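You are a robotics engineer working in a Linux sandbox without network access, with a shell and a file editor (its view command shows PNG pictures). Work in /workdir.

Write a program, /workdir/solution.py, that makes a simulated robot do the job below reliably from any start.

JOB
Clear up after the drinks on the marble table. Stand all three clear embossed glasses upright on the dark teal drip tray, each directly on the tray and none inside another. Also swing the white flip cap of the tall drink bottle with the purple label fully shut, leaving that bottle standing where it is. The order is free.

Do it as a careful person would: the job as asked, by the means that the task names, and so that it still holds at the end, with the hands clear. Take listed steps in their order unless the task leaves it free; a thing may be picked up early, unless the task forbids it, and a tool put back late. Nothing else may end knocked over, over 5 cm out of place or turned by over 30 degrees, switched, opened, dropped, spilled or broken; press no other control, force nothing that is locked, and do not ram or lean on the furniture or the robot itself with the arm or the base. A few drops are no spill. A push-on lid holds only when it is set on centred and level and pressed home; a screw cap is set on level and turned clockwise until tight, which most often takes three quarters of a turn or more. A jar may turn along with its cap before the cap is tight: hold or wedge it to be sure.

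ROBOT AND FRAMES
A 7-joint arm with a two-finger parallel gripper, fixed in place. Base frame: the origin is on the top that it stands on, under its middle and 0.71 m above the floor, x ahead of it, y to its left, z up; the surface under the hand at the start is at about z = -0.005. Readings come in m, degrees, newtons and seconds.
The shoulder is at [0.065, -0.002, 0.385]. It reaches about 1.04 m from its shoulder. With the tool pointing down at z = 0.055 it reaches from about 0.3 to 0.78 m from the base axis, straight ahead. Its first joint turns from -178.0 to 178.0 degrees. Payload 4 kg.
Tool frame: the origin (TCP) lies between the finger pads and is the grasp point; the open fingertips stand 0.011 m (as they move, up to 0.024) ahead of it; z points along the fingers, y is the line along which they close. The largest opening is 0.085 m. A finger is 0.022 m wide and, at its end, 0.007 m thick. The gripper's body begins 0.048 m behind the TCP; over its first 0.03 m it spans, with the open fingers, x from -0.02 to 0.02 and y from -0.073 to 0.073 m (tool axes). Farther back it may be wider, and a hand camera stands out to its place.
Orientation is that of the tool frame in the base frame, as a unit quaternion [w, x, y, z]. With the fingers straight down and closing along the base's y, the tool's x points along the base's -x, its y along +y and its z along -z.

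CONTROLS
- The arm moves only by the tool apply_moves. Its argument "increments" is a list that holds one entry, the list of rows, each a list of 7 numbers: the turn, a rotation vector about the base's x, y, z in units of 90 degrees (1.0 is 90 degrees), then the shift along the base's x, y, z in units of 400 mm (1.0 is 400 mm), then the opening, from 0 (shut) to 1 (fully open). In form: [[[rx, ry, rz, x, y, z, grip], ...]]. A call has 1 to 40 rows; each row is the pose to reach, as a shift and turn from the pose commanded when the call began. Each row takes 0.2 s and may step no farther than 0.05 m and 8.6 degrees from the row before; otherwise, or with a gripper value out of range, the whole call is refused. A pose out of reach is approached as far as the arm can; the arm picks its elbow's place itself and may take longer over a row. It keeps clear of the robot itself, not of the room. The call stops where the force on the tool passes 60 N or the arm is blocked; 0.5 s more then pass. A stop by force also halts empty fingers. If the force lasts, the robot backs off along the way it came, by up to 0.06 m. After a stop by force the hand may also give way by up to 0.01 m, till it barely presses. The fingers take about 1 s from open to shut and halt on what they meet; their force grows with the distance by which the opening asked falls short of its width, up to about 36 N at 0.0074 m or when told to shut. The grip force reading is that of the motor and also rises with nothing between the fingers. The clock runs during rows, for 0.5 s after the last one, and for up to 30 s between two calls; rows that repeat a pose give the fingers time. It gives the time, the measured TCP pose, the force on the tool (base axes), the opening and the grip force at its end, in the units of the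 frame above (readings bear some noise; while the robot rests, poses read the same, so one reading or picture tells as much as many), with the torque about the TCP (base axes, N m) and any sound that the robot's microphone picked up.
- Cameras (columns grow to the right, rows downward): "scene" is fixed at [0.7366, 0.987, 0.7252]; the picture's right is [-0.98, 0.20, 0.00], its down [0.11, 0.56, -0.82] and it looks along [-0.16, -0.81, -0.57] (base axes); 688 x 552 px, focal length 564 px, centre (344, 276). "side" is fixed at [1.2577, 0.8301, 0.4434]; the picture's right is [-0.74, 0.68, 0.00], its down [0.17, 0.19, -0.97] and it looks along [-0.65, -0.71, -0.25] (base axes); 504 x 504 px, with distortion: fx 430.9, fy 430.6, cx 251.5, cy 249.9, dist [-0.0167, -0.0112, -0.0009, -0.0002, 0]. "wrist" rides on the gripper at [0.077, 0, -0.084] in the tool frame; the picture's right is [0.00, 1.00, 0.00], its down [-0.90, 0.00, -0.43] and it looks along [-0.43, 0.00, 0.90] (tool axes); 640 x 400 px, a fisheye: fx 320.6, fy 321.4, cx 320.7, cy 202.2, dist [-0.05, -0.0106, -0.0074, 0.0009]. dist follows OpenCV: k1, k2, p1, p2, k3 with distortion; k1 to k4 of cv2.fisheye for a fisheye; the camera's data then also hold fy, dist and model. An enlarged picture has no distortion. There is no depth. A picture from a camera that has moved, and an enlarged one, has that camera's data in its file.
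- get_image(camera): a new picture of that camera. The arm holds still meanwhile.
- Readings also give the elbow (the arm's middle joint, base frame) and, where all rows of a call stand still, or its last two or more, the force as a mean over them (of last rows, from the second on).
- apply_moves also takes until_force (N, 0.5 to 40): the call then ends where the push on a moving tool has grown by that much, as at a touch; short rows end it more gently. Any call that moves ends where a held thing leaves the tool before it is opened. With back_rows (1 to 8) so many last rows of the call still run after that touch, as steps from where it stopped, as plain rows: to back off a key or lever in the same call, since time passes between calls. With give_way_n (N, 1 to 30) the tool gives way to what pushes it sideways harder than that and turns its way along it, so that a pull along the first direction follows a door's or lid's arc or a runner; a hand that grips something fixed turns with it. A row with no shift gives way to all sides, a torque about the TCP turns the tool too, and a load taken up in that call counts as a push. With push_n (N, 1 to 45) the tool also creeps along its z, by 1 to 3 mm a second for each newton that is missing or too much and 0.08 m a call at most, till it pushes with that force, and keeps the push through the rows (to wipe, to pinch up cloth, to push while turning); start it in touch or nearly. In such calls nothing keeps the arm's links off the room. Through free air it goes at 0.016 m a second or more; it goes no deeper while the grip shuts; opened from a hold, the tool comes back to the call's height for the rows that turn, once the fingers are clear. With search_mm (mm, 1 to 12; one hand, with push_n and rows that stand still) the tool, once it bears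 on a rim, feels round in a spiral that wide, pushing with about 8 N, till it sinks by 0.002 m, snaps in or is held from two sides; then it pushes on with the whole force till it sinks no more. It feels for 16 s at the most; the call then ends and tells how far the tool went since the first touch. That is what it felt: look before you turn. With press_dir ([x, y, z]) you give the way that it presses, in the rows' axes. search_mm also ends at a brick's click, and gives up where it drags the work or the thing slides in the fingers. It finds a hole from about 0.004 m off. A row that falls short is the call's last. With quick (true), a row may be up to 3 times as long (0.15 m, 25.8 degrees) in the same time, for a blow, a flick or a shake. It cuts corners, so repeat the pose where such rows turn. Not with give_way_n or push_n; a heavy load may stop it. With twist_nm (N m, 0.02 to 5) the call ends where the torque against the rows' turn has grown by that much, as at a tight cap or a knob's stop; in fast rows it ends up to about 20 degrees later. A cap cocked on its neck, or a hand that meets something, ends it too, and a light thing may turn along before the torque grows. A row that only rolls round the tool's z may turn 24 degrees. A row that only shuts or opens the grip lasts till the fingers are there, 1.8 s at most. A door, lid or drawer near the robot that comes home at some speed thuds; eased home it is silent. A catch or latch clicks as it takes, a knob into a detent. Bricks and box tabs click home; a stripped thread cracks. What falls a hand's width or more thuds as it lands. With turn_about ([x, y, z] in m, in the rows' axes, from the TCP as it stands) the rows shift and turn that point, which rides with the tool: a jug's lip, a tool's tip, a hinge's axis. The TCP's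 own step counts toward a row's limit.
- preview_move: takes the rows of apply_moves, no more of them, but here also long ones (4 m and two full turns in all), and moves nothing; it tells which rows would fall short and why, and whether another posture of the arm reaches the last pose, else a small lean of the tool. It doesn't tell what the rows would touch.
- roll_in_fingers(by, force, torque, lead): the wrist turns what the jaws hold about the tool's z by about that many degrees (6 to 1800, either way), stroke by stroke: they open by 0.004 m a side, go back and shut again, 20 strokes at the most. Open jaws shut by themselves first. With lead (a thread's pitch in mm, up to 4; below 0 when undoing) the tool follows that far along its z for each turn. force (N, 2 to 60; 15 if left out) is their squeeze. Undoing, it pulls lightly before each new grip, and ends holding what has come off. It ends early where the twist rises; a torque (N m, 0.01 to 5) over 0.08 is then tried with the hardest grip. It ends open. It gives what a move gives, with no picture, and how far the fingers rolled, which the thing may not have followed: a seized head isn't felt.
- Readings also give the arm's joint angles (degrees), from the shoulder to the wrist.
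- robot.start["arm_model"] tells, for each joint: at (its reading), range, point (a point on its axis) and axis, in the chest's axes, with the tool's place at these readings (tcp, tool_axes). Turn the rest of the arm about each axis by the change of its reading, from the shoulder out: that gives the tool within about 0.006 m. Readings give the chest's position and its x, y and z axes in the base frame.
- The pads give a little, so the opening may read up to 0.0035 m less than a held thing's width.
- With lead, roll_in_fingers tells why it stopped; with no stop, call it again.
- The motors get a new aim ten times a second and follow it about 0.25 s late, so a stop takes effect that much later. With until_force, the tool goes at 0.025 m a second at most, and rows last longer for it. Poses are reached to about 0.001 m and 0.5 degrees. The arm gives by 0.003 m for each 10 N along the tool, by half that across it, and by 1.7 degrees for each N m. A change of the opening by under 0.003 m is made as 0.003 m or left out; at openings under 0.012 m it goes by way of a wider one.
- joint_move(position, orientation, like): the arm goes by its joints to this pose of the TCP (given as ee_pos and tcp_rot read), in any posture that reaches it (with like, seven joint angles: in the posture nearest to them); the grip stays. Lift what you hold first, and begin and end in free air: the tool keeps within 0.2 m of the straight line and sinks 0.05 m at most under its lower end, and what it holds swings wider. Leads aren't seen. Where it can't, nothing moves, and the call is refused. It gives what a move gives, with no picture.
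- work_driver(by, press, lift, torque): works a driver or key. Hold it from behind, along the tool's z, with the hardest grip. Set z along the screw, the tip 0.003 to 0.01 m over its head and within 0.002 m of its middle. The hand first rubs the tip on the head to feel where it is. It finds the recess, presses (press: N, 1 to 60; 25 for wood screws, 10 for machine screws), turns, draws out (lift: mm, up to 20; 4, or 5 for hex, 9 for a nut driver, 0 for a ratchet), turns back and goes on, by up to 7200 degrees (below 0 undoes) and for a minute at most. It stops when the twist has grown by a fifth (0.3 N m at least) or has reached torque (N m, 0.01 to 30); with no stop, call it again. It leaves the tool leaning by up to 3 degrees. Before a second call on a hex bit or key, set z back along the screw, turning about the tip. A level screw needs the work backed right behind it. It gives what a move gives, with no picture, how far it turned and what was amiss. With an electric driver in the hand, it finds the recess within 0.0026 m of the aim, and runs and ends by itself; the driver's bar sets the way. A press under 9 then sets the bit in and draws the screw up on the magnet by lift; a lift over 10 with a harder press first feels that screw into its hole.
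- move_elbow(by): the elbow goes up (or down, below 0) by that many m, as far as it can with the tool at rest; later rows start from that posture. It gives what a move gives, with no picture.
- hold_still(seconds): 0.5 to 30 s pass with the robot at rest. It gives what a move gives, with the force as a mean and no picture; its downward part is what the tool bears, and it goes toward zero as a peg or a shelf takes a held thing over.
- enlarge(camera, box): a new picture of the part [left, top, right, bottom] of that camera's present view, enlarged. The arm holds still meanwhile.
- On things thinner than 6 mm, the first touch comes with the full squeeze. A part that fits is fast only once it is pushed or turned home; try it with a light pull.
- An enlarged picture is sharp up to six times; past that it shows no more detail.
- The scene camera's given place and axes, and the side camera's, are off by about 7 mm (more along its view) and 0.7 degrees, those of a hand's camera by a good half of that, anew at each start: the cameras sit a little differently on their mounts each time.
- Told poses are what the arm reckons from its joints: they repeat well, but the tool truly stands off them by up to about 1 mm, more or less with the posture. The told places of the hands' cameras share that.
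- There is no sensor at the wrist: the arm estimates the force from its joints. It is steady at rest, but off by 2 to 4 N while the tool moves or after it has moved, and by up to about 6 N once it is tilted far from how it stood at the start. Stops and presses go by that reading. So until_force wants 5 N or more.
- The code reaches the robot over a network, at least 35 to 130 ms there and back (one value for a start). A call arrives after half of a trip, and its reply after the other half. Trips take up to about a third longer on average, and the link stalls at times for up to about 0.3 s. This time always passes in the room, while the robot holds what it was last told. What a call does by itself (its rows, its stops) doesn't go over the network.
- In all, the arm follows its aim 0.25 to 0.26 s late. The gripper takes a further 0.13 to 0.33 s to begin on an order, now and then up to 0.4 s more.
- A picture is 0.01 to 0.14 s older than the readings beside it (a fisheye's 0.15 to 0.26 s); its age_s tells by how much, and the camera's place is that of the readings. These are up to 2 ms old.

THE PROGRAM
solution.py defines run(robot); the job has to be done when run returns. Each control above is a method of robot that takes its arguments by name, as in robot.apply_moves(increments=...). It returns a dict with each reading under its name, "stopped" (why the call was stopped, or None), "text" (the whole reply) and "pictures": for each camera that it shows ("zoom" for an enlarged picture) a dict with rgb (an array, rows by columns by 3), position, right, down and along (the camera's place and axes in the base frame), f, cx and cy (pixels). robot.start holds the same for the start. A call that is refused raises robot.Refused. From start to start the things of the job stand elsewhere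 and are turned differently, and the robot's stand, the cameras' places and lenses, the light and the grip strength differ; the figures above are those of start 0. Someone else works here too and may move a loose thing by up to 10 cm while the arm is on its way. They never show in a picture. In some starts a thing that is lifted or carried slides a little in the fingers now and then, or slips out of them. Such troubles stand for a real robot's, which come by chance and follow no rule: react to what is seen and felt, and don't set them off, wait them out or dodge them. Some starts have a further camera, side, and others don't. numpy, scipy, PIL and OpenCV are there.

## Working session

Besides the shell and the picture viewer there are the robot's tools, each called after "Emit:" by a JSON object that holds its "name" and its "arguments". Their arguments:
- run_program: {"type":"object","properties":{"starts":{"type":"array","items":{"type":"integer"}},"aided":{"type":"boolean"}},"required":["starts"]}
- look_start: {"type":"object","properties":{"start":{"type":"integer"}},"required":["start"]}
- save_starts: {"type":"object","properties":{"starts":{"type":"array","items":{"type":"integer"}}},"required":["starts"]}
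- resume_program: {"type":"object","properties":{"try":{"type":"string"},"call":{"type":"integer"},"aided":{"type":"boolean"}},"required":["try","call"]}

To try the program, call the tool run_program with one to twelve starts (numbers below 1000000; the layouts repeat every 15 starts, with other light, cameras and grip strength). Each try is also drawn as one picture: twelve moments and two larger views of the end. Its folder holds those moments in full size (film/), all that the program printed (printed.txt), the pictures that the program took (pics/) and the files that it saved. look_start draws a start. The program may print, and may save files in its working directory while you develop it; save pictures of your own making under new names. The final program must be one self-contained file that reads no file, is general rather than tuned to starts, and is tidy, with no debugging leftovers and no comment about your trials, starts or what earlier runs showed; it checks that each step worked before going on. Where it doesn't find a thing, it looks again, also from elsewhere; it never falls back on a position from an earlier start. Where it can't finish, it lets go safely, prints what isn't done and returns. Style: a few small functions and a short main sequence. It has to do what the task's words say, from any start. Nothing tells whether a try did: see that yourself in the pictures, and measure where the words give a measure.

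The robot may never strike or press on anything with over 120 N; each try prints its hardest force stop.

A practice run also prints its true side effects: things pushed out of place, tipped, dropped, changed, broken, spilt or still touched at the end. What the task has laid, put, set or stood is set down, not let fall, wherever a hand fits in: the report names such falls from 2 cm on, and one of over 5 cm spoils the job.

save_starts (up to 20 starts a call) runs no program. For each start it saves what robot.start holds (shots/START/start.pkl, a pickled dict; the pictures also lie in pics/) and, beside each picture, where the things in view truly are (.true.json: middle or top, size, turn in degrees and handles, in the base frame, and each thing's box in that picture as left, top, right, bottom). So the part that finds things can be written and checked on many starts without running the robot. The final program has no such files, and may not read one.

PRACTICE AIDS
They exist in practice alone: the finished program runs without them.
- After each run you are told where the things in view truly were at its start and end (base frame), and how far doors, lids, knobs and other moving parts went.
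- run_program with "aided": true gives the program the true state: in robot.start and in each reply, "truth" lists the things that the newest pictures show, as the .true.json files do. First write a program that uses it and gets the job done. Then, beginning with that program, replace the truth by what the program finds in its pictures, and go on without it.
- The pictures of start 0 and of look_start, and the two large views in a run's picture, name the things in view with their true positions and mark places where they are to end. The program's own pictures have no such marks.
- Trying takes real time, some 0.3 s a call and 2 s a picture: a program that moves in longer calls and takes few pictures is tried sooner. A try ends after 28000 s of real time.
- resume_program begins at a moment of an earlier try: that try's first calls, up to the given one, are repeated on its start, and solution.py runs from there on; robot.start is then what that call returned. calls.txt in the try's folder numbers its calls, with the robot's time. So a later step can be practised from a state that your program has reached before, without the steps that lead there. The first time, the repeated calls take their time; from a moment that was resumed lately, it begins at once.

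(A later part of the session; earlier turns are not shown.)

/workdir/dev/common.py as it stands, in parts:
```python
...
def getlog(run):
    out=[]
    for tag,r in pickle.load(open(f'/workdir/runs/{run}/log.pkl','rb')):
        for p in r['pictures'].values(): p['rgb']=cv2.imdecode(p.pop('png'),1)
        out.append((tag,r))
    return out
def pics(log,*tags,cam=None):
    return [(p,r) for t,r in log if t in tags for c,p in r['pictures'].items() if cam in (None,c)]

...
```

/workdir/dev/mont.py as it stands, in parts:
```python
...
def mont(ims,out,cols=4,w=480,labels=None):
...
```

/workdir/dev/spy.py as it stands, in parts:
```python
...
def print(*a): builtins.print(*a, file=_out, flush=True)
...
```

View /workdir/dev/m.jpg

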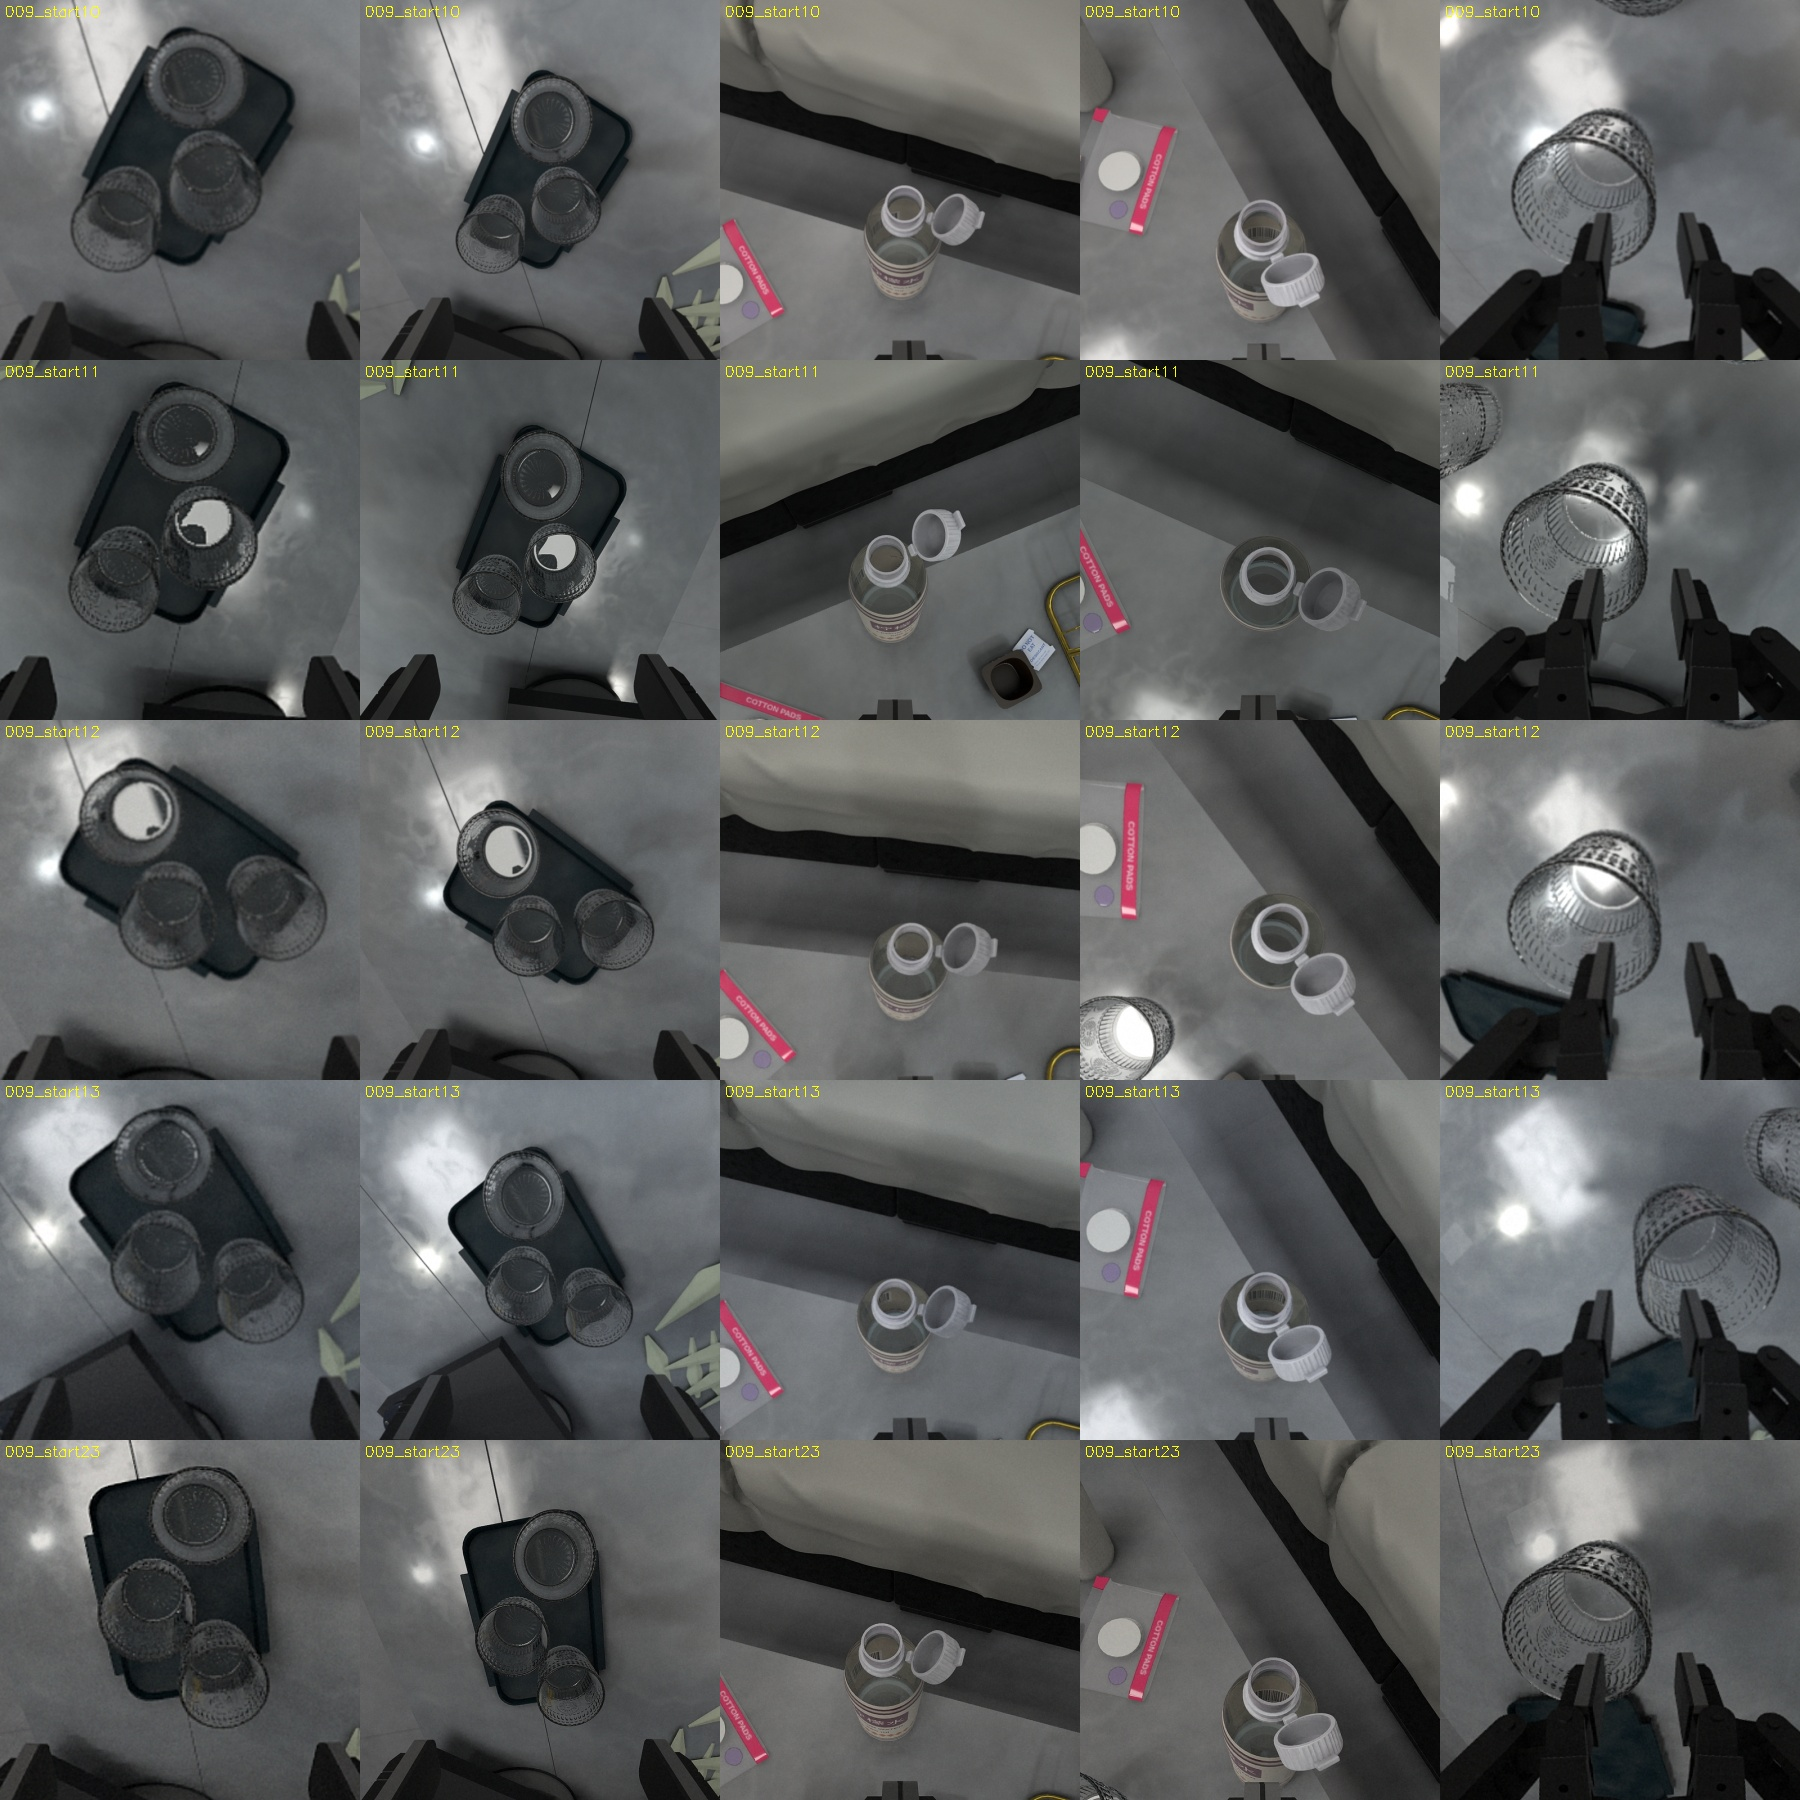

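```bash
cd /workdir && ls && ls dev runs && cat dev/motion.py
```

```text
dev
pics
runs
shots
solution.py
start0
dev:
aided.py
common.py
e1.py
e2.py
e3.py
e4.py
lib0.py
m.jpg
m_scene0.jpg
m_scene1.jpg
m_side0.jpg
m_side1.jpg
m_wrist0.jpg
m_wrist1.jpg
mont.py
motion.py
slips.py
spy.py
t1.py

runs:
002_start14
003_start14
004_start14
005_start0
005_start14
006_start1
006_start2
006_start3
006_start4
006_start5
006_start6
006_start7
006_start8
007_start2
008_start2
009_start10
009_start11
009_start12
009_start13
009_start15
009_start16
009_start17
009_start19
009_start21
009_start23
009_start27
009_start9
import itertools

import cv2
import numpy as np
from scipy import ndimage, sparse
from scipy.optimize import least_squares
from scipy.sparse.csgraph import dijkstra
from scipy.spatial.transform import Rotation

DEG = np.pi / 180
UP = np.array([0.0, 0.0, 1.0])

SHOULDER = np.array([0.06, 0.0, 0.385])
WRIST_REACH = (0.255, 0.712)
HAND_LENGTH = 0.31
CAMERA_MOUNT = np.array([0.077, 0.0, -0.085])
FULL_GAP = 0.085
FINGERTIPS = np.array([[x, y * s, z] for x in (-0.011, 0.011) for s in (-1, 1)
                       for y, z in ((0.0055, 0.024), (0.0115, 0.013))])
STAND_MIDDLE, STAND_HALF = np.array([0.03, 0.038]), np.array([0.107, 0.175])
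TRAVEL_Z = 0.29

GLASS_HEIGHT, RIM_RADIUS, FOOT_RADIUS = 0.104, 0.0415, 0.033
PINCH_RADIUS, PINCH_HEIGHT, WALL_LEAN = 0.0385, 0.094, 4 * DEG
TRAY_FLOOR = 0.003
ZIGZAG = np.array([[-0.076, -0.030], [0.0, 0.030], [0.076, -0.030]])
HINGE_OUT, HINGE_HEIGHT, CAP_DEPTH = 0.0205, 0.2, 0.0153

CELL = 0.005
GRID = np.stack(np.meshgrid(np.arange(-0.15, 1.15, CELL), np.arange(-0.95, 1.0, CELL), indexing="ij"), -1)


def norm(v):
    return np.linalg.norm(v, axis=-1)

def wrap(angle):
    return (angle + np.pi) % (2 * np.pi) - np.pi

def heading(angle):
    return np.stack([np.cos(angle), np.sin(angle), np.zeros_like(angle)], -1)

def bearing(p):
    return np.arctan2(p[..., 1] - SHOULDER[1], p[..., 0] - SHOULDER[0])

def at_height(xy, z):
    return np.concatenate([xy[..., :2], np.full_like(xy[..., :1], z)], -1)

def turn_of(pose):
    yaw, lean, tilt = pose[3:]
    return Rotation.from_euler("ZXY", [yaw, lean, -tilt]) * Rotation.from_euler("x", np.pi)

def raised(pose, height):
    return pose + np.array([0, 0, height, 0, 0, 0])

def reachable(pose):
    wrist = pose[:3] - turn_of(pose).apply(UP) * HAND_LENGTH
    return WRIST_REACH[0] < norm(wrist - SHOULDER) < WRIST_REACH[1]

def cell_of(p):
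    return tuple(np.clip(np.round((p[..., :2] - GRID[0, 0]) / CELL).astype(int), 0, np.array(GRID.shape[:2]) - 1).T)

def project(pic, points):
    x, y, z = np.moveaxis((points - pic["position"]) @ np.array([pic["right"], pic["down"], pic["along"]]).T, -1, 0)
    if pic.get("model") == "fisheye":
        r = np.hypot(x, y) + 1e-9
        angle = np.minimum(np.arctan2(r, z), 1.3)
        scale = angle * np.polyval([*pic["dist"][::-1], 1], angle ** 2) / r
    else:
        scale = 1 / np.maximum(z, 1e-3)
    return np.stack([pic["cx"] + pic["f"] * x * scale, pic["cy"] + pic.get("fy", pic["f"]) * y * scale], -1)


class Arm:
    def __init__(self, robot):
        self.robot, self.reading = robot, robot.start
        self.gap = min(robot.start["finger_gap"], FULL_GAP)

    @property
    def turn(self):
        return Rotation.from_quat(np.roll(self.reading["tcp_rot"], -1))

    @property
    def pose(self):
        place = np.array(self.reading["ee_pos"])
        yaw, lean, tilt = (self.turn * Rotation.from_euler("x", np.pi)).as_euler("ZXY")
        roll = wrap(yaw - bearing(place))
        if abs(roll) > 150 * DEG and roll * self.reading["joint angles"][6] < 0:
            roll -= 2 * np.pi * np.sign(roll)
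        return np.array([*place, bearing(place) + roll, lean, -tilt])

    def move(self, *poses, speed=0.2, **options):
        way = np.array([self.pose, *poses])
        legs = np.diff(way, axis=0)
        rows = np.r_[0, np.cumsum(np.maximum(norm(legs[:, :3]) / (0.2 * speed), norm(legs[:, 3:]) / (7 * DEG)))]
        ticks = np.linspace(0, rows[-1], int(rows[-1]) + 2)[1:]
        way = np.array([np.interp(ticks, rows, column) for column in way.T]).T
        for part in np.array_split(way, (len(way) + 39) // 40):
            rows = [[*((turn_of(p) * self.turn.inv()).as_rotvec() / (90 * DEG)),
                     *((p[:3] - self.reading["ee_pos"]) / 0.4), self.gap / FULL_GAP] for p in part]
            self.reading = self.robot.apply_moves(increments=[np.array(rows).tolist()], **options)
            if self.reading["stopped"]:
                return False
        return True

    def travel(self, goal):
        start = self.pose
        share = np.linspace(0, 1, 12)
        arc = start + share[:, None] * (goal - start)
        radius = np.interp(share, [0, 1], norm(arc[[0, -1], :2] - SHOULDER[:2]))
        angle = np.interp(share, [0, 1], bearing(arc[[0, -1]]))
        arc[:, :2] = SHOULDER[:2] + radius[:, None] * heading(angle)[:, :2]
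        arc[:, 2] = np.maximum(arc[:, 2], TRAVEL_Z)
        return self.move(*arc, goal)

    def jaws(self, gap):
        self.gap = gap
        self.reading = self.robot.apply_moves(increments=[[[0, 0, 0, 0, 0, 0, gap / FULL_GAP]]])

    def picture(self):
        return self.robot.get_image(camera="wrist")["pictures"]["wrist"]

    def zoom(self, pic, point, half):
        c = np.clip(project(pic, point), half, np.array([640, 400]) - half).astype(int).tolist()
        return self.robot.enlarge(camera="wrist", box=[c[0] - half, c[1] - half, c[0] + half, c[1] + half])["pictures"]["zoom"]


def view_pose(point, distance, roll=0.0, least_tilt=0):
    for tilt in np.arange(least_tilt, 70, 5) * DEG:
        pose = np.array([0, 0, 0, bearing(point) + roll, 0, tilt])
        pose[:3] = point - turn_of(pose).apply(CAMERA_MOUNT + distance * np.array([-0.2, 0, 0.98]))
        if reachable(pose):
            break
    return pose


def survey_poses(start):
    way = 1 if bearing(start) < 0 else -1
    roll = np.sign(start[3] - bearing(start))
    stops = [(0.36, way * a, 50 * roll, 15) for a in (-66, -22, 22, 66)]
    stops += [(0.58, way * a, -20 * roll, 35) for a in (66, 33, 0, -33, -66)]
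    return [np.array([*at_height(SHOULDER + r * heading(a * DEG), 0.40), (a + turn) * DEG, 0, tilt * DEG])
            for r, a, turn, tilt in stops]


def pinch_pose(foot, side, roll, tilt):
    yaw = bearing(foot) + roll
    place = foot - side * PINCH_RADIUS * heading(yaw + 90 * DEG) + UP * (PINCH_HEIGHT + 0.011 * np.sin(tilt))
    return np.array([*place, yaw, side * WALL_LEAN, tilt])


def room_around(points, glasses, bottle):
    """Free distance from each point to the nearest thing"""
    room = norm(np.maximum(abs(points[..., :2] - STAND_MIDDLE) - STAND_HALF, 0))
    for glass in glasses:
        room = np.minimum(room, norm(points[..., :2] - glass[:2]) - RIM_RADIUS)
    return np.minimum(room, norm(points[..., :2] - bottle[:2]) - 0.04)


def best_roll(foot, side, tilt, others, bottle):
    options = [(np.inf, 0)]
    for roll in np.arange(-100, 101, 10) * DEG:
        pose = pinch_pose(foot, side, roll, tilt)
        if reachable(pose) and reachable(raised(pose, 0.13)):
            finger = room_around(foot + 1.5 * (pose[:3] - foot), others, bottle)
            camera = room_around(pose[:3] + turn_of(pose).apply(CAMERA_MOUNT), [], bottle)
            options.append((200 * max(0, 0.04 - finger) + 100 * max(0, 0.08 - camera) + roll ** 2, roll))
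    return min(options)


def low_route(start, goal, room):
    cost = 1 + 30 * np.clip(1 - room / 0.04, 0, 1) ** 2 + 1000 * (room < 0.003)
    cost += 300 * np.maximum(0.30 - norm(GRID - SHOULDER[:2]), 0)
    width, count = cost.shape[1], cost.size
    steps = [s for s in itertools.product(range(-2, 3), repeat=2) if np.gcd(*s) == 1]
    graph = sparse.diags(list(norm(np.array(steps))), [i * width + j for i, j in steps], (count, count)) @ sparse.diags(cost.ravel())
    first, last = (np.ravel_multi_index(cell_of(p), cost.shape) for p in (start, goal))
    towards = dijkstra(graph.tocsr(), indices=last, return_predecessors=True)[1]
    cells = [first]
    while cells[-1] != last:
        cells.append(towards[cells[-1]])
    route = np.array([start[:2], *GRID.reshape(-1, 2)[cells[1:-1]], goal[:2]])
    return route, room.ravel()[cells].min()


def move_glass(arm, eyes, foot, goal, others, bottle):
    for tilt in np.array([0, 15, 25, 35, 45, 55]) * DEG:
        if min(best_roll(foot, side, tilt, others, bottle)[0] for side in (1, -1)) < 4:
            break
    room = room_around(GRID, others, bottle) - RIM_RADIUS
    if tilt:
        free = (room > 0.05) & (norm(GRID - SHOULDER[:2]) < 0.66) & (norm(GRID - eyes.tray()[:2]) > 0.2)
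        goal = at_height(GRID[free][np.argmin(norm(GRID[free] - foot[:2]))], foot[2])
    plans = [(best_roll(foot, side, tilt, others, bottle), best_roll(goal, side, tilt, others, bottle), side) for side in (1, -1)]
    (_, roll), (_, end_roll), side = min(plans, key=lambda plan: plan[0][0] + plan[1][0])
    print('move', foot, goal.round(3), side, round(roll / DEG), round(end_roll / DEG), round(tilt / DEG))
    arm.gap = 0.032
    arm.travel(raised(pinch_pose(foot + np.r_[np.random.normal(0, .004, 2), 0], side, roll, tilt), 0.125))
    arm.robot.tag = 'hover'; arm.picture()
    seen = min(eyes.glasses(), key=lambda g: norm(g - foot))
    if norm(seen - foot) > 0.015:
        return
    grasp = pinch_pose(seen, side, roll, tilt)
    arm.move(raised(grasp, 0.046))
    arm.robot.tag = 'pre'; arm.picture()
    if min(norm(g - seen) for g in eyes.glasses()) > 0.008:
        print('MOVED'); return
    if not arm.move(grasp, until_force=8):
        print('blocked'); arm.move(raised(grasp, 0.125)); return
    arm.jaws(0)
    if arm.reading['finger_gap'] > 0.002:
        route, tightest = low_route(seen, goal, room)
        height = foot[2] + (0.042 if tightest > 0.003 else 0.13)
        rolls = np.linspace(roll, end_roll, len(route))
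        way = [pinch_pose(at_height(p, height), side, r, tilt) for p, r in zip(route, rolls)]
        ok = arm.move(way[0], speed=0.08)
        arm.robot.tag = 'lifted'; arm.picture()
        ok = ok and arm.move(*way, speed=0.12)
        arm.robot.tag = 'held'; arm.picture()
        if ok:
            arm.move(raised(pinch_pose(goal, side, end_roll, tilt), -0.006), speed=0.015, until_force=6)
    arm.jaws(0.02)
    arm.move(raised(arm.pose, 0.06), speed=0.1)


def swing_poses(bottle, hinge_yaw):
    out = heading(hinge_yaw)
    hinge = bottle + HINGE_OUT * out + HINGE_HEIGHT * UP
    options = []
    for roll, tilt in itertools.product(np.arange(-90, 91, 5) * DEG, np.arange(0, 76, 5) * DEG):
        pose = np.array([*hinge, bearing(bottle) + roll, 0, tilt])
        if all(reachable(pose + np.r_[d * out + h * UP - turn_of(pose).apply(UP) * 0.015, 0, 0, 0]) for d, h in ((0.06, 0.02), (0.06, 0.07), (-0.025, 0.06))):
            options.append((4 * max(0, turn_of(pose).apply(UP) @ out) + tilt + 0.3 * abs(heading(pose[3]) @ out), tuple(pose)))
    pose = np.array(min(options)[1])
    tips = turn_of(pose).apply(FINGERTIPS)
    poses = []
    for angle, reach in ((150, 0.046), (128, 0.038), (110, 0.034), (90, 0.031), (75, 0.03), (60, 0.029), (45, 0.029), (30, 0.029), (18, 0.029), (6, 0.029)):
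        along = -np.cos(angle * DEG) * out + np.sin(angle * DEG) * UP
        face = np.sin(angle * DEG) * out + np.cos(angle * DEG) * UP
        weights = np.exp(-tips @ (face if angle < 90 else out) / 0.002)
        poses.append(pose + np.r_[reach * along + CAP_DEPTH * face - weights @ tips / weights.sum(), 0, 0, 0])
    return poses


def shut_cap(arm, eyes):
    bottle, hinge_yaw = eyes.cap()
    arm.gap = 0
    def look(tag):
        for roll, tilt, dist in ((-25, 30, 0.27), (20, 20, 0.22)):
            neck = bottle + 0.21 * UP + np.r_[np.random.normal(0, .006, 2), 0]
            arm.travel(view_pose(neck, dist, roll * DEG, tilt))
            arm.robot.tag = tag; arm.zoom(arm.picture(), neck, 120)
    look('cap')
    bottle, hinge_yaw = eyes.cap()
    *swing, home = swing_poses(bottle, hinge_yaw)
    print('cap', np.round(swing[0][3:] / DEG), round(bearing(bottle) / DEG), round(hinge_yaw / DEG))
    arm.travel(raised(swing[0], 0.05))
    arm.move(swing[0], speed=0.08)
    arm.robot.tag = 'beside'; arm.picture()
    for p in swing[1:4]:
        arm.move(p, speed=0.025)
    arm.move(*swing[4:], speed=0.025)
    arm.move(home, raised(home, -0.009), speed=0.015)
    print('borne', round(arm.pose[2] - home[2], 4))
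    for force in (25, 33, 40):
        down = -UP - 0.15 * heading(bearing(home))
        rows = [[0, 0, 0, *(down * d / 0.4), 0] for d in [*np.linspace(0.0025, 0.07, 28), 0.06, 0.045, 0.03, 0.015, 0, -0.015]]
        arm.reading = arm.robot.apply_moves(increments=[np.array(rows).tolist()], until_force=force, back_rows=6)
        if 'click' in arm.reading['text']:
            break
        arm.move(raised(home, 0.01), speed=0.1)
        arm.move(raised(home, -0.009), speed=0.02)
    arm.move(raised(home, 0.06), speed=0.06)
    look('shut')
```

```bash
cd /workdir && cat dev/spy.py dev/aided.py dev/common.py dev/mont.py
```

```text
import pickle, builtins
_out = open('trace.txt', 'w')
def print(*a): builtins.print(*a, file=_out, flush=True)
class Spy:
    """dev: logs every call with the truth"""
    def __init__(s, robot):
        s.r = robot; s.start = robot.start; s.Refused = robot.Refused; s.tag = ''; s.log = [('start', robot.start)]
        s.state = {}; s.note('start', robot.start)
    def note(s, name, r):
        extra = [l[:110] for l in r['text'].split('\n') if not l.startswith(('chest', 'elbow', 'joint', 'tcp_rot', 'torque', 'finger_gap', 'grip_force', 'time_s', 'ee_pos', 'wrist_f', 'mean f'))]
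        ch = []
        if r.get('truth'):
            s.truth = r['truth']; k = 0
            for t in s.truth:
                if t['name'] == 'embossed glass': key = 'g%d' % k; k += 1; v = (*t['centre'], t['tilt'])
                elif t['name'] == 'drip tray': key = 'tray'; v = (*t['centre'], t['yaw'])
                elif t['name'] == 'bottle flip cap': key = 'cap'; v = (*t['pivot'], t['now'])
                else: continue
                if s.state.get(key) != v: ch.append(f'{key}{list(v)}')
                s.state[key] = v
        if name in ('get_image', 'enlarge'):
            s.log.append((s.tag, {**s.last, **r}))
            if ch: print('   pic', s.tag, *ch)
        else:
            s.last = r
            print('  ', r['time_s'], r['ee_pos'], 'F', r['wrist_force'], 'gap', r['finger_gap'], [round(q) for q in r['joint angles']], *ch, *extra)
        return r
    def __getattr__(s, name):
        return lambda **kw: s.note(name, getattr(s.r, name)(**kw))
    def save(s):
        out = []
        for tag, r in s.log:
            r = dict(r); r['pictures'] = {c: {**{k: v for k, v in p.items() if k in ('position','right','down','along','f','fy','cx','cy','dist','model')}, 'png': cv2.imencode('.png', p['rgb'])[1]} for c, p in r['pictures'].items()}
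            out.append((tag, r))
        pickle.dump(out, open('log.pkl', 'wb'))
class Eyes:
    def __init__(s, spy): s.spy = spy
    def get(s, n): return [t for t in s.spy.truth if t['name'] == n]
    def glasses(s): return [np.array([*t['centre'][:2], t['centre'][2] - 0.052]) for t in s.get('embossed glass') if t['tilt'] < 30]
    def tray(s):
        t = s.get('drip tray')[0]; return np.array([*t['centre'][:2], t['foot_top_z'][0], t['yaw'] * DEG])
    def cap(s):
        t = s.get('bottle flip cap')[0]; out = np.cross(t['axis'], UP); out /= norm(out)
        return np.array(t['pivot']) - HINGE_OUT * out - HINGE_HEIGHT * UP, np.arctan2(out[1], out[0])
def run(robot):
    spy = Spy(robot); arm = Arm(spy); eyes = Eyes(spy)
    try:
        arm.gap = 0
        for p in survey_poses(arm.pose):
            arm.travel(p); spy.tag = 'survey'; arm.picture()
        shut_cap(arm, eyes)
        for k in range(9):
            tray = eyes.tray()
            arm.gap = FULL_GAP; arm.travel(view_pose(tray[:3], 0.42)); spy.tag = 'tray'; pic = arm.picture(); arm.zoom(pic, tray[:3] + 0.05 * UP, 150)
            tray = eyes.tray(); gl = eyes.glasses()
            sets = [tray[:3] + TRAY_FLOOR * UP + ZIGZAG[:, :1] * heading(tray[3]) + m * ZIGZAG[:, 1:] * heading(tray[3] + 90 * DEG) for m in (1, -1)]
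            slots = max(sets, key=lambda ss: sum(min(norm(g - s) for g in gl) < 0.015 for s in ss) + min(norm(ss[:, :2] - SHOULDER[:2])))
            todo = [g for g in gl if norm(slots - g).min() > 0.015]
            if not todo: print('DONE', [(norm(slots - g).min() * 1000).round(1) for g in gl]); break
            g = min(todo, key=lambda g: norm(g - tray[:3])); others = [o for o in gl if o is not g]
            slot = max([s for s in slots if all(norm(o - s) > 0.085 for o in others)], key=lambda s: norm(s - g))
            move_glass(arm, eyes, g, slot, others, eyes.cap()[0])
    finally:
        spy.save()
import pickle, json, numpy as np, cv2, os
def load(s):
    d=pickle.load(open(f'/workdir/shots/{s}/start.pkl','rb'))
    return d
def truth(s):
    out={}
    for c in ['scene','wrist','side']:
        p=f'/workdir/shots/{s}/pics/000_{c}.true.json'
        if os.path.exists(p):
            for t in json.load(open(p))['things']:
                out.setdefault((t['name'],tuple(t['centre'])),t)
    return list(out.values())
def getlog(run):
    out=[]
    for tag,r in pickle.load(open(f'/workdir/runs/{run}/log.pkl','rb')):
        for p in r['pictures'].values(): p['rgb']=cv2.imdecode(p.pop('png'),1)
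        out.append((tag,r))
    return out
def pics(log,*tags,cam=None):
    return [(p,r) for t,r in log if t in tags for c,p in r['pictures'].items() if cam in (None,c)]

def tool_of(pic,start):
    from scipy.spatial.transform import Rotation as Ro
    w=start['pictures']['wrist']; R0=Ro.from_quat(start['tcp_rot'],scalar_first=True).as_matrix()
    C=lambda p:np.array([p['right'],p['down'],p['along']]).T
    R=C(pic)@C(w).T@R0
    return pic['position']-R@R0.T@(w['position']-start['ee_pos']),Ro.from_matrix(R)
import glob
RUNS=[r.split('/')[-2] for r in sorted(glob.glob('/workdir/runs/00[569]*/log.pkl'))]
def T(r,name): return [t for t in r['truth'] if t['name']==name]
def tglasses(r): return np.array([[*t['centre'][:2],t['centre'][2]-0.052] for t in T(r,'embossed glass')])
def ttray(r):
    t=T(r,'drip tray')[0]; return np.array([*t['centre'][:2],t['foot_top_z'][0],np.radians(t['yaw'])])
def tcap(r):
    t=T(r,'bottle flip cap')[0]; out=np.cross(t['axis'],[0,0,1.]); out/=np.linalg.norm(out)
    return np.array([*(np.array(t['pivot'])-0.0205*out-[0,0,0.2]),np.arctan2(out[1],out[0]),np.radians(t['now'])])
import sys,cv2,numpy as np,os
def mont(ims,out,cols=4,w=480,labels=None):
    hs=max(int(i.shape[0]*w/i.shape[1]) for i in ims)
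    t=[]
    for k,i in enumerate(ims):
        if i.ndim==2: i=cv2.cvtColor(i,cv2.COLOR_GRAY2BGR)
        r=cv2.resize(i,(w,int(i.shape[0]*w/i.shape[1])),interpolation=cv2.INTER_AREA if w<i.shape[1] else cv2.INTER_CUBIC); c=np.zeros((hs,w,3),np.uint8); c[:r.shape[0]]=r
        if labels: cv2.putText(c,str(labels[k]),(4,16),0,0.5,(0,255,255),1)
        t.append(c)
    while len(t)%cols: t.append(t[0]*0)
    cv2.imwrite(out,np.vstack([np.hstack(t[i:i+cols]) for i in range(0,len(t),cols)]))
if __name__=='__main__':
    fs=sys.argv[3:]
    mont([cv2.imread(f) for f in fs],'/workdir/dev/m.jpg',int(sys.argv[1]),int(sys.argv[2]),[f.replace('runs/','').replace('/pics','')[:-4] for f in fs])
```

```bash
cd /workdir/dev && cat > v1.py <<'E'
import sys
from common import *
from mont import mont
run=sys.argv[1]; tags=sys.argv[2].split(',')
log=getlog(run)
ps=pics(log,*tags)
mont([p['rgb'][...,::-1] for p,r in ps],'m.jpg',int(sys.argv[3]),int(sys.argv[4]))
print([ (t,list(r['pictures'])) for t,r in log])
print({k:v for k,v in ps[0][0].items() if k!='rgb'})
E
python3 v1.py 009_start11 survey 3 640
```

```text
[('start', ['scene', 'wrist', 'side']), ('survey', ['wrist']), ('survey', ['wrist']), ('survey', ['wrist']), ('survey', ['wrist']), ('survey', ['wrist']), ('survey', ['wrist']), ('survey', ['wrist']), ('survey', ['wrist']), ('survey', ['wrist']), ('cap', ['wrist']), ('cap', ['zoom']), ('cap', ['wrist']), ('cap', ['zoom']), ('beside', ['wrist']), ('shut', ['wrist']), ('shut', ['zoom']), ('shut', ['wrist']), ('shut', ['zoom']), ('tray', ['wrist']), ('tray', ['zoom']), ('hover', ['wrist']), ('pre', ['wrist']), ('lifted', ['wrist']), ('held', ['wrist']), ('tray', ['wrist']), ('tray', ['zoom']), ('hover', ['wrist']), ('pre', ['wrist']), ('lifted', ['wrist']), ('held', ['wrist']), ('tray',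 ['wrist']), ('tray', ['zoom']), ('hover', ['wrist']), ('pre', ['wrist']), ('lifted', ['wrist']), ('held', ['wrist']), ('tray', ['wrist']), ('tray', ['zoom'])]
{'position': array([0.1815, 0.3749, 0.5031]), 'right': array([0.8981, 0.4399, 0.0027]), 'down': array([ 0.4321, -0.8834,  0.1811]), 'along': array([ 0.0821, -0.1615, -0.9835]), 'f': 320.6, 'cx': 320.7, 'cy': 202.2, 'fy': 321.4, 'dist': array([-0.05  , -0.0106, -0.0074,  0.0009]), 'model': 'fisheye'}
```

View /workdir/dev/m.jpg

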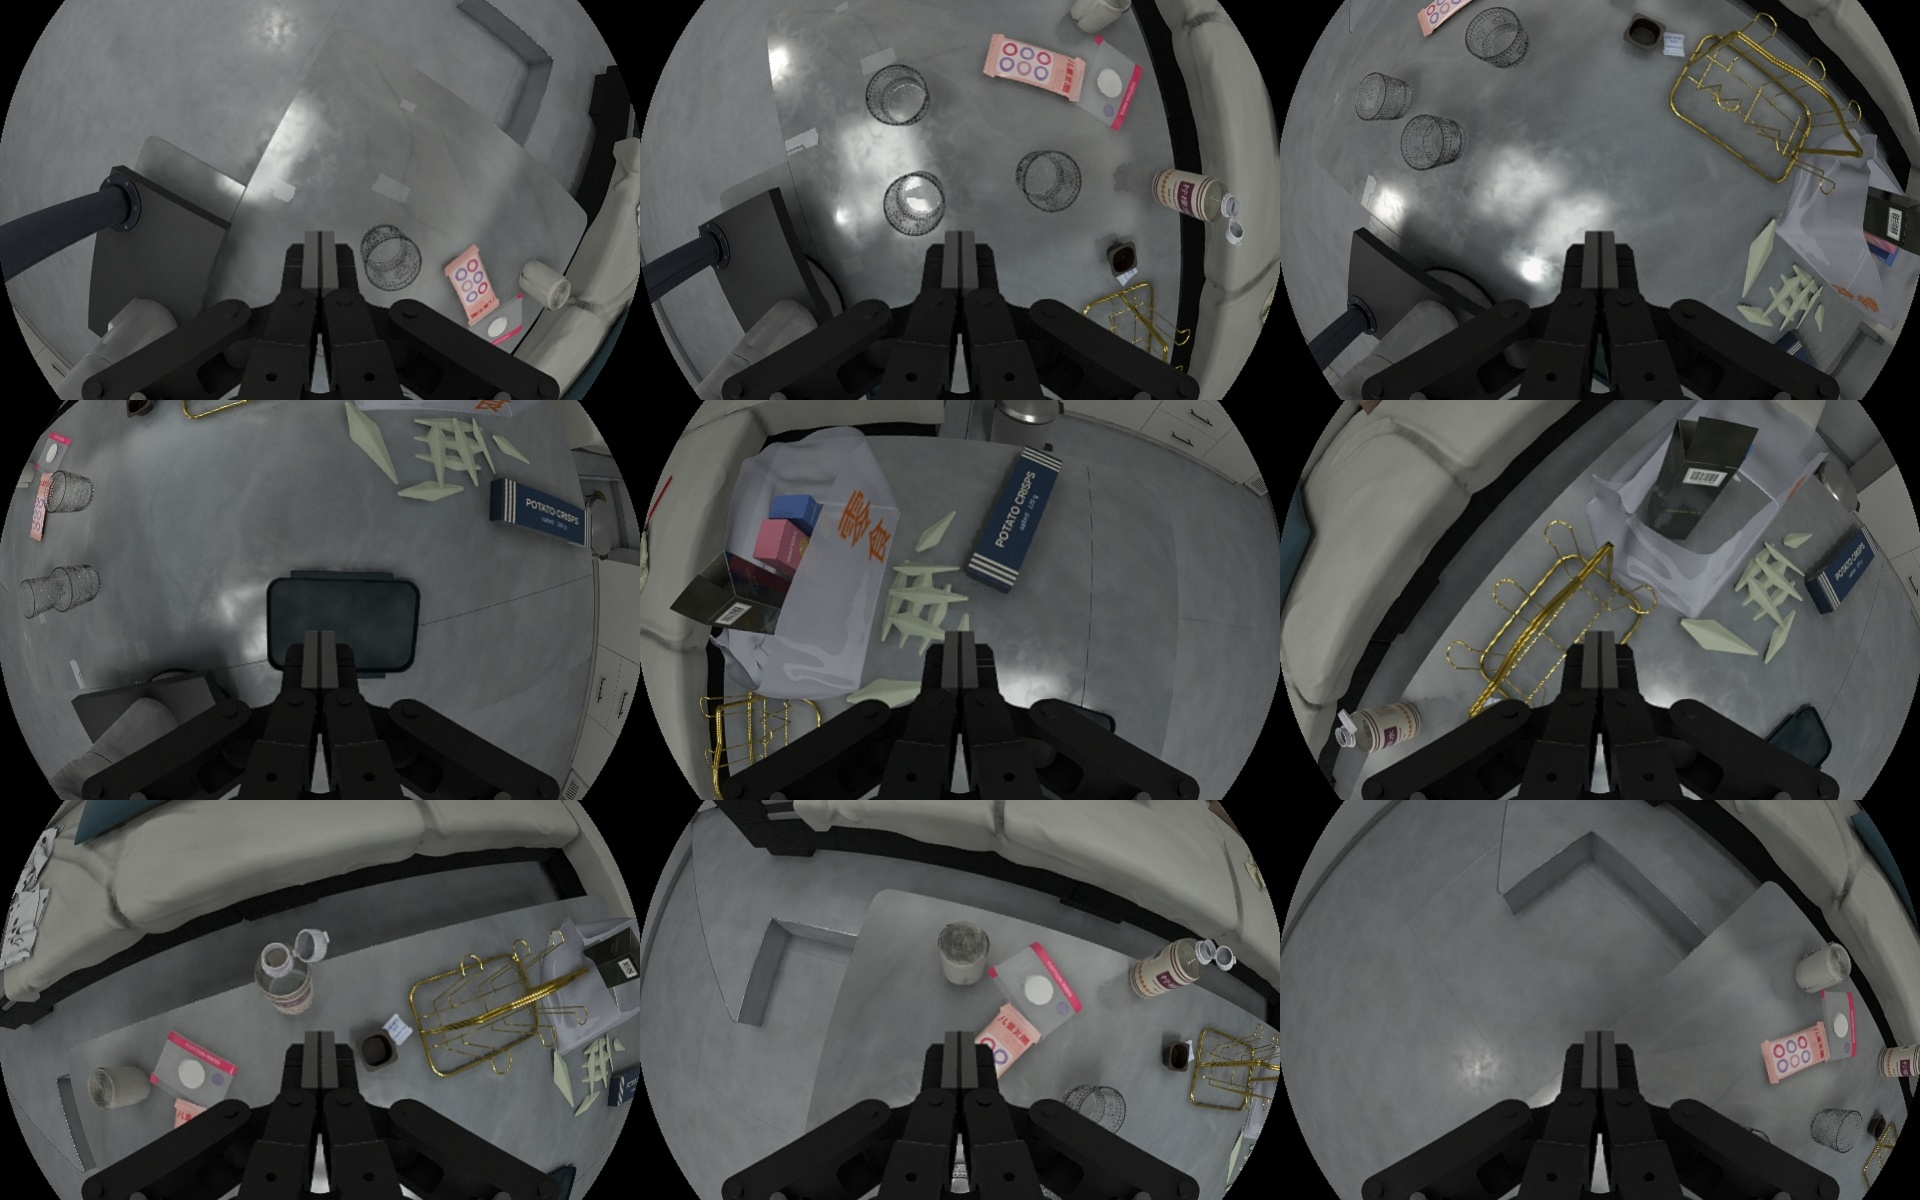

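```bash
cd /workdir/dev && python3 v1.py 009_start11 hover,pre,held 3 640 >/dev/null; cp m.jpg m1.jpg; python3 v1.py 009_start11 cap,shut,tray 4 480 > /dev/null
```

```text
(no output)
```

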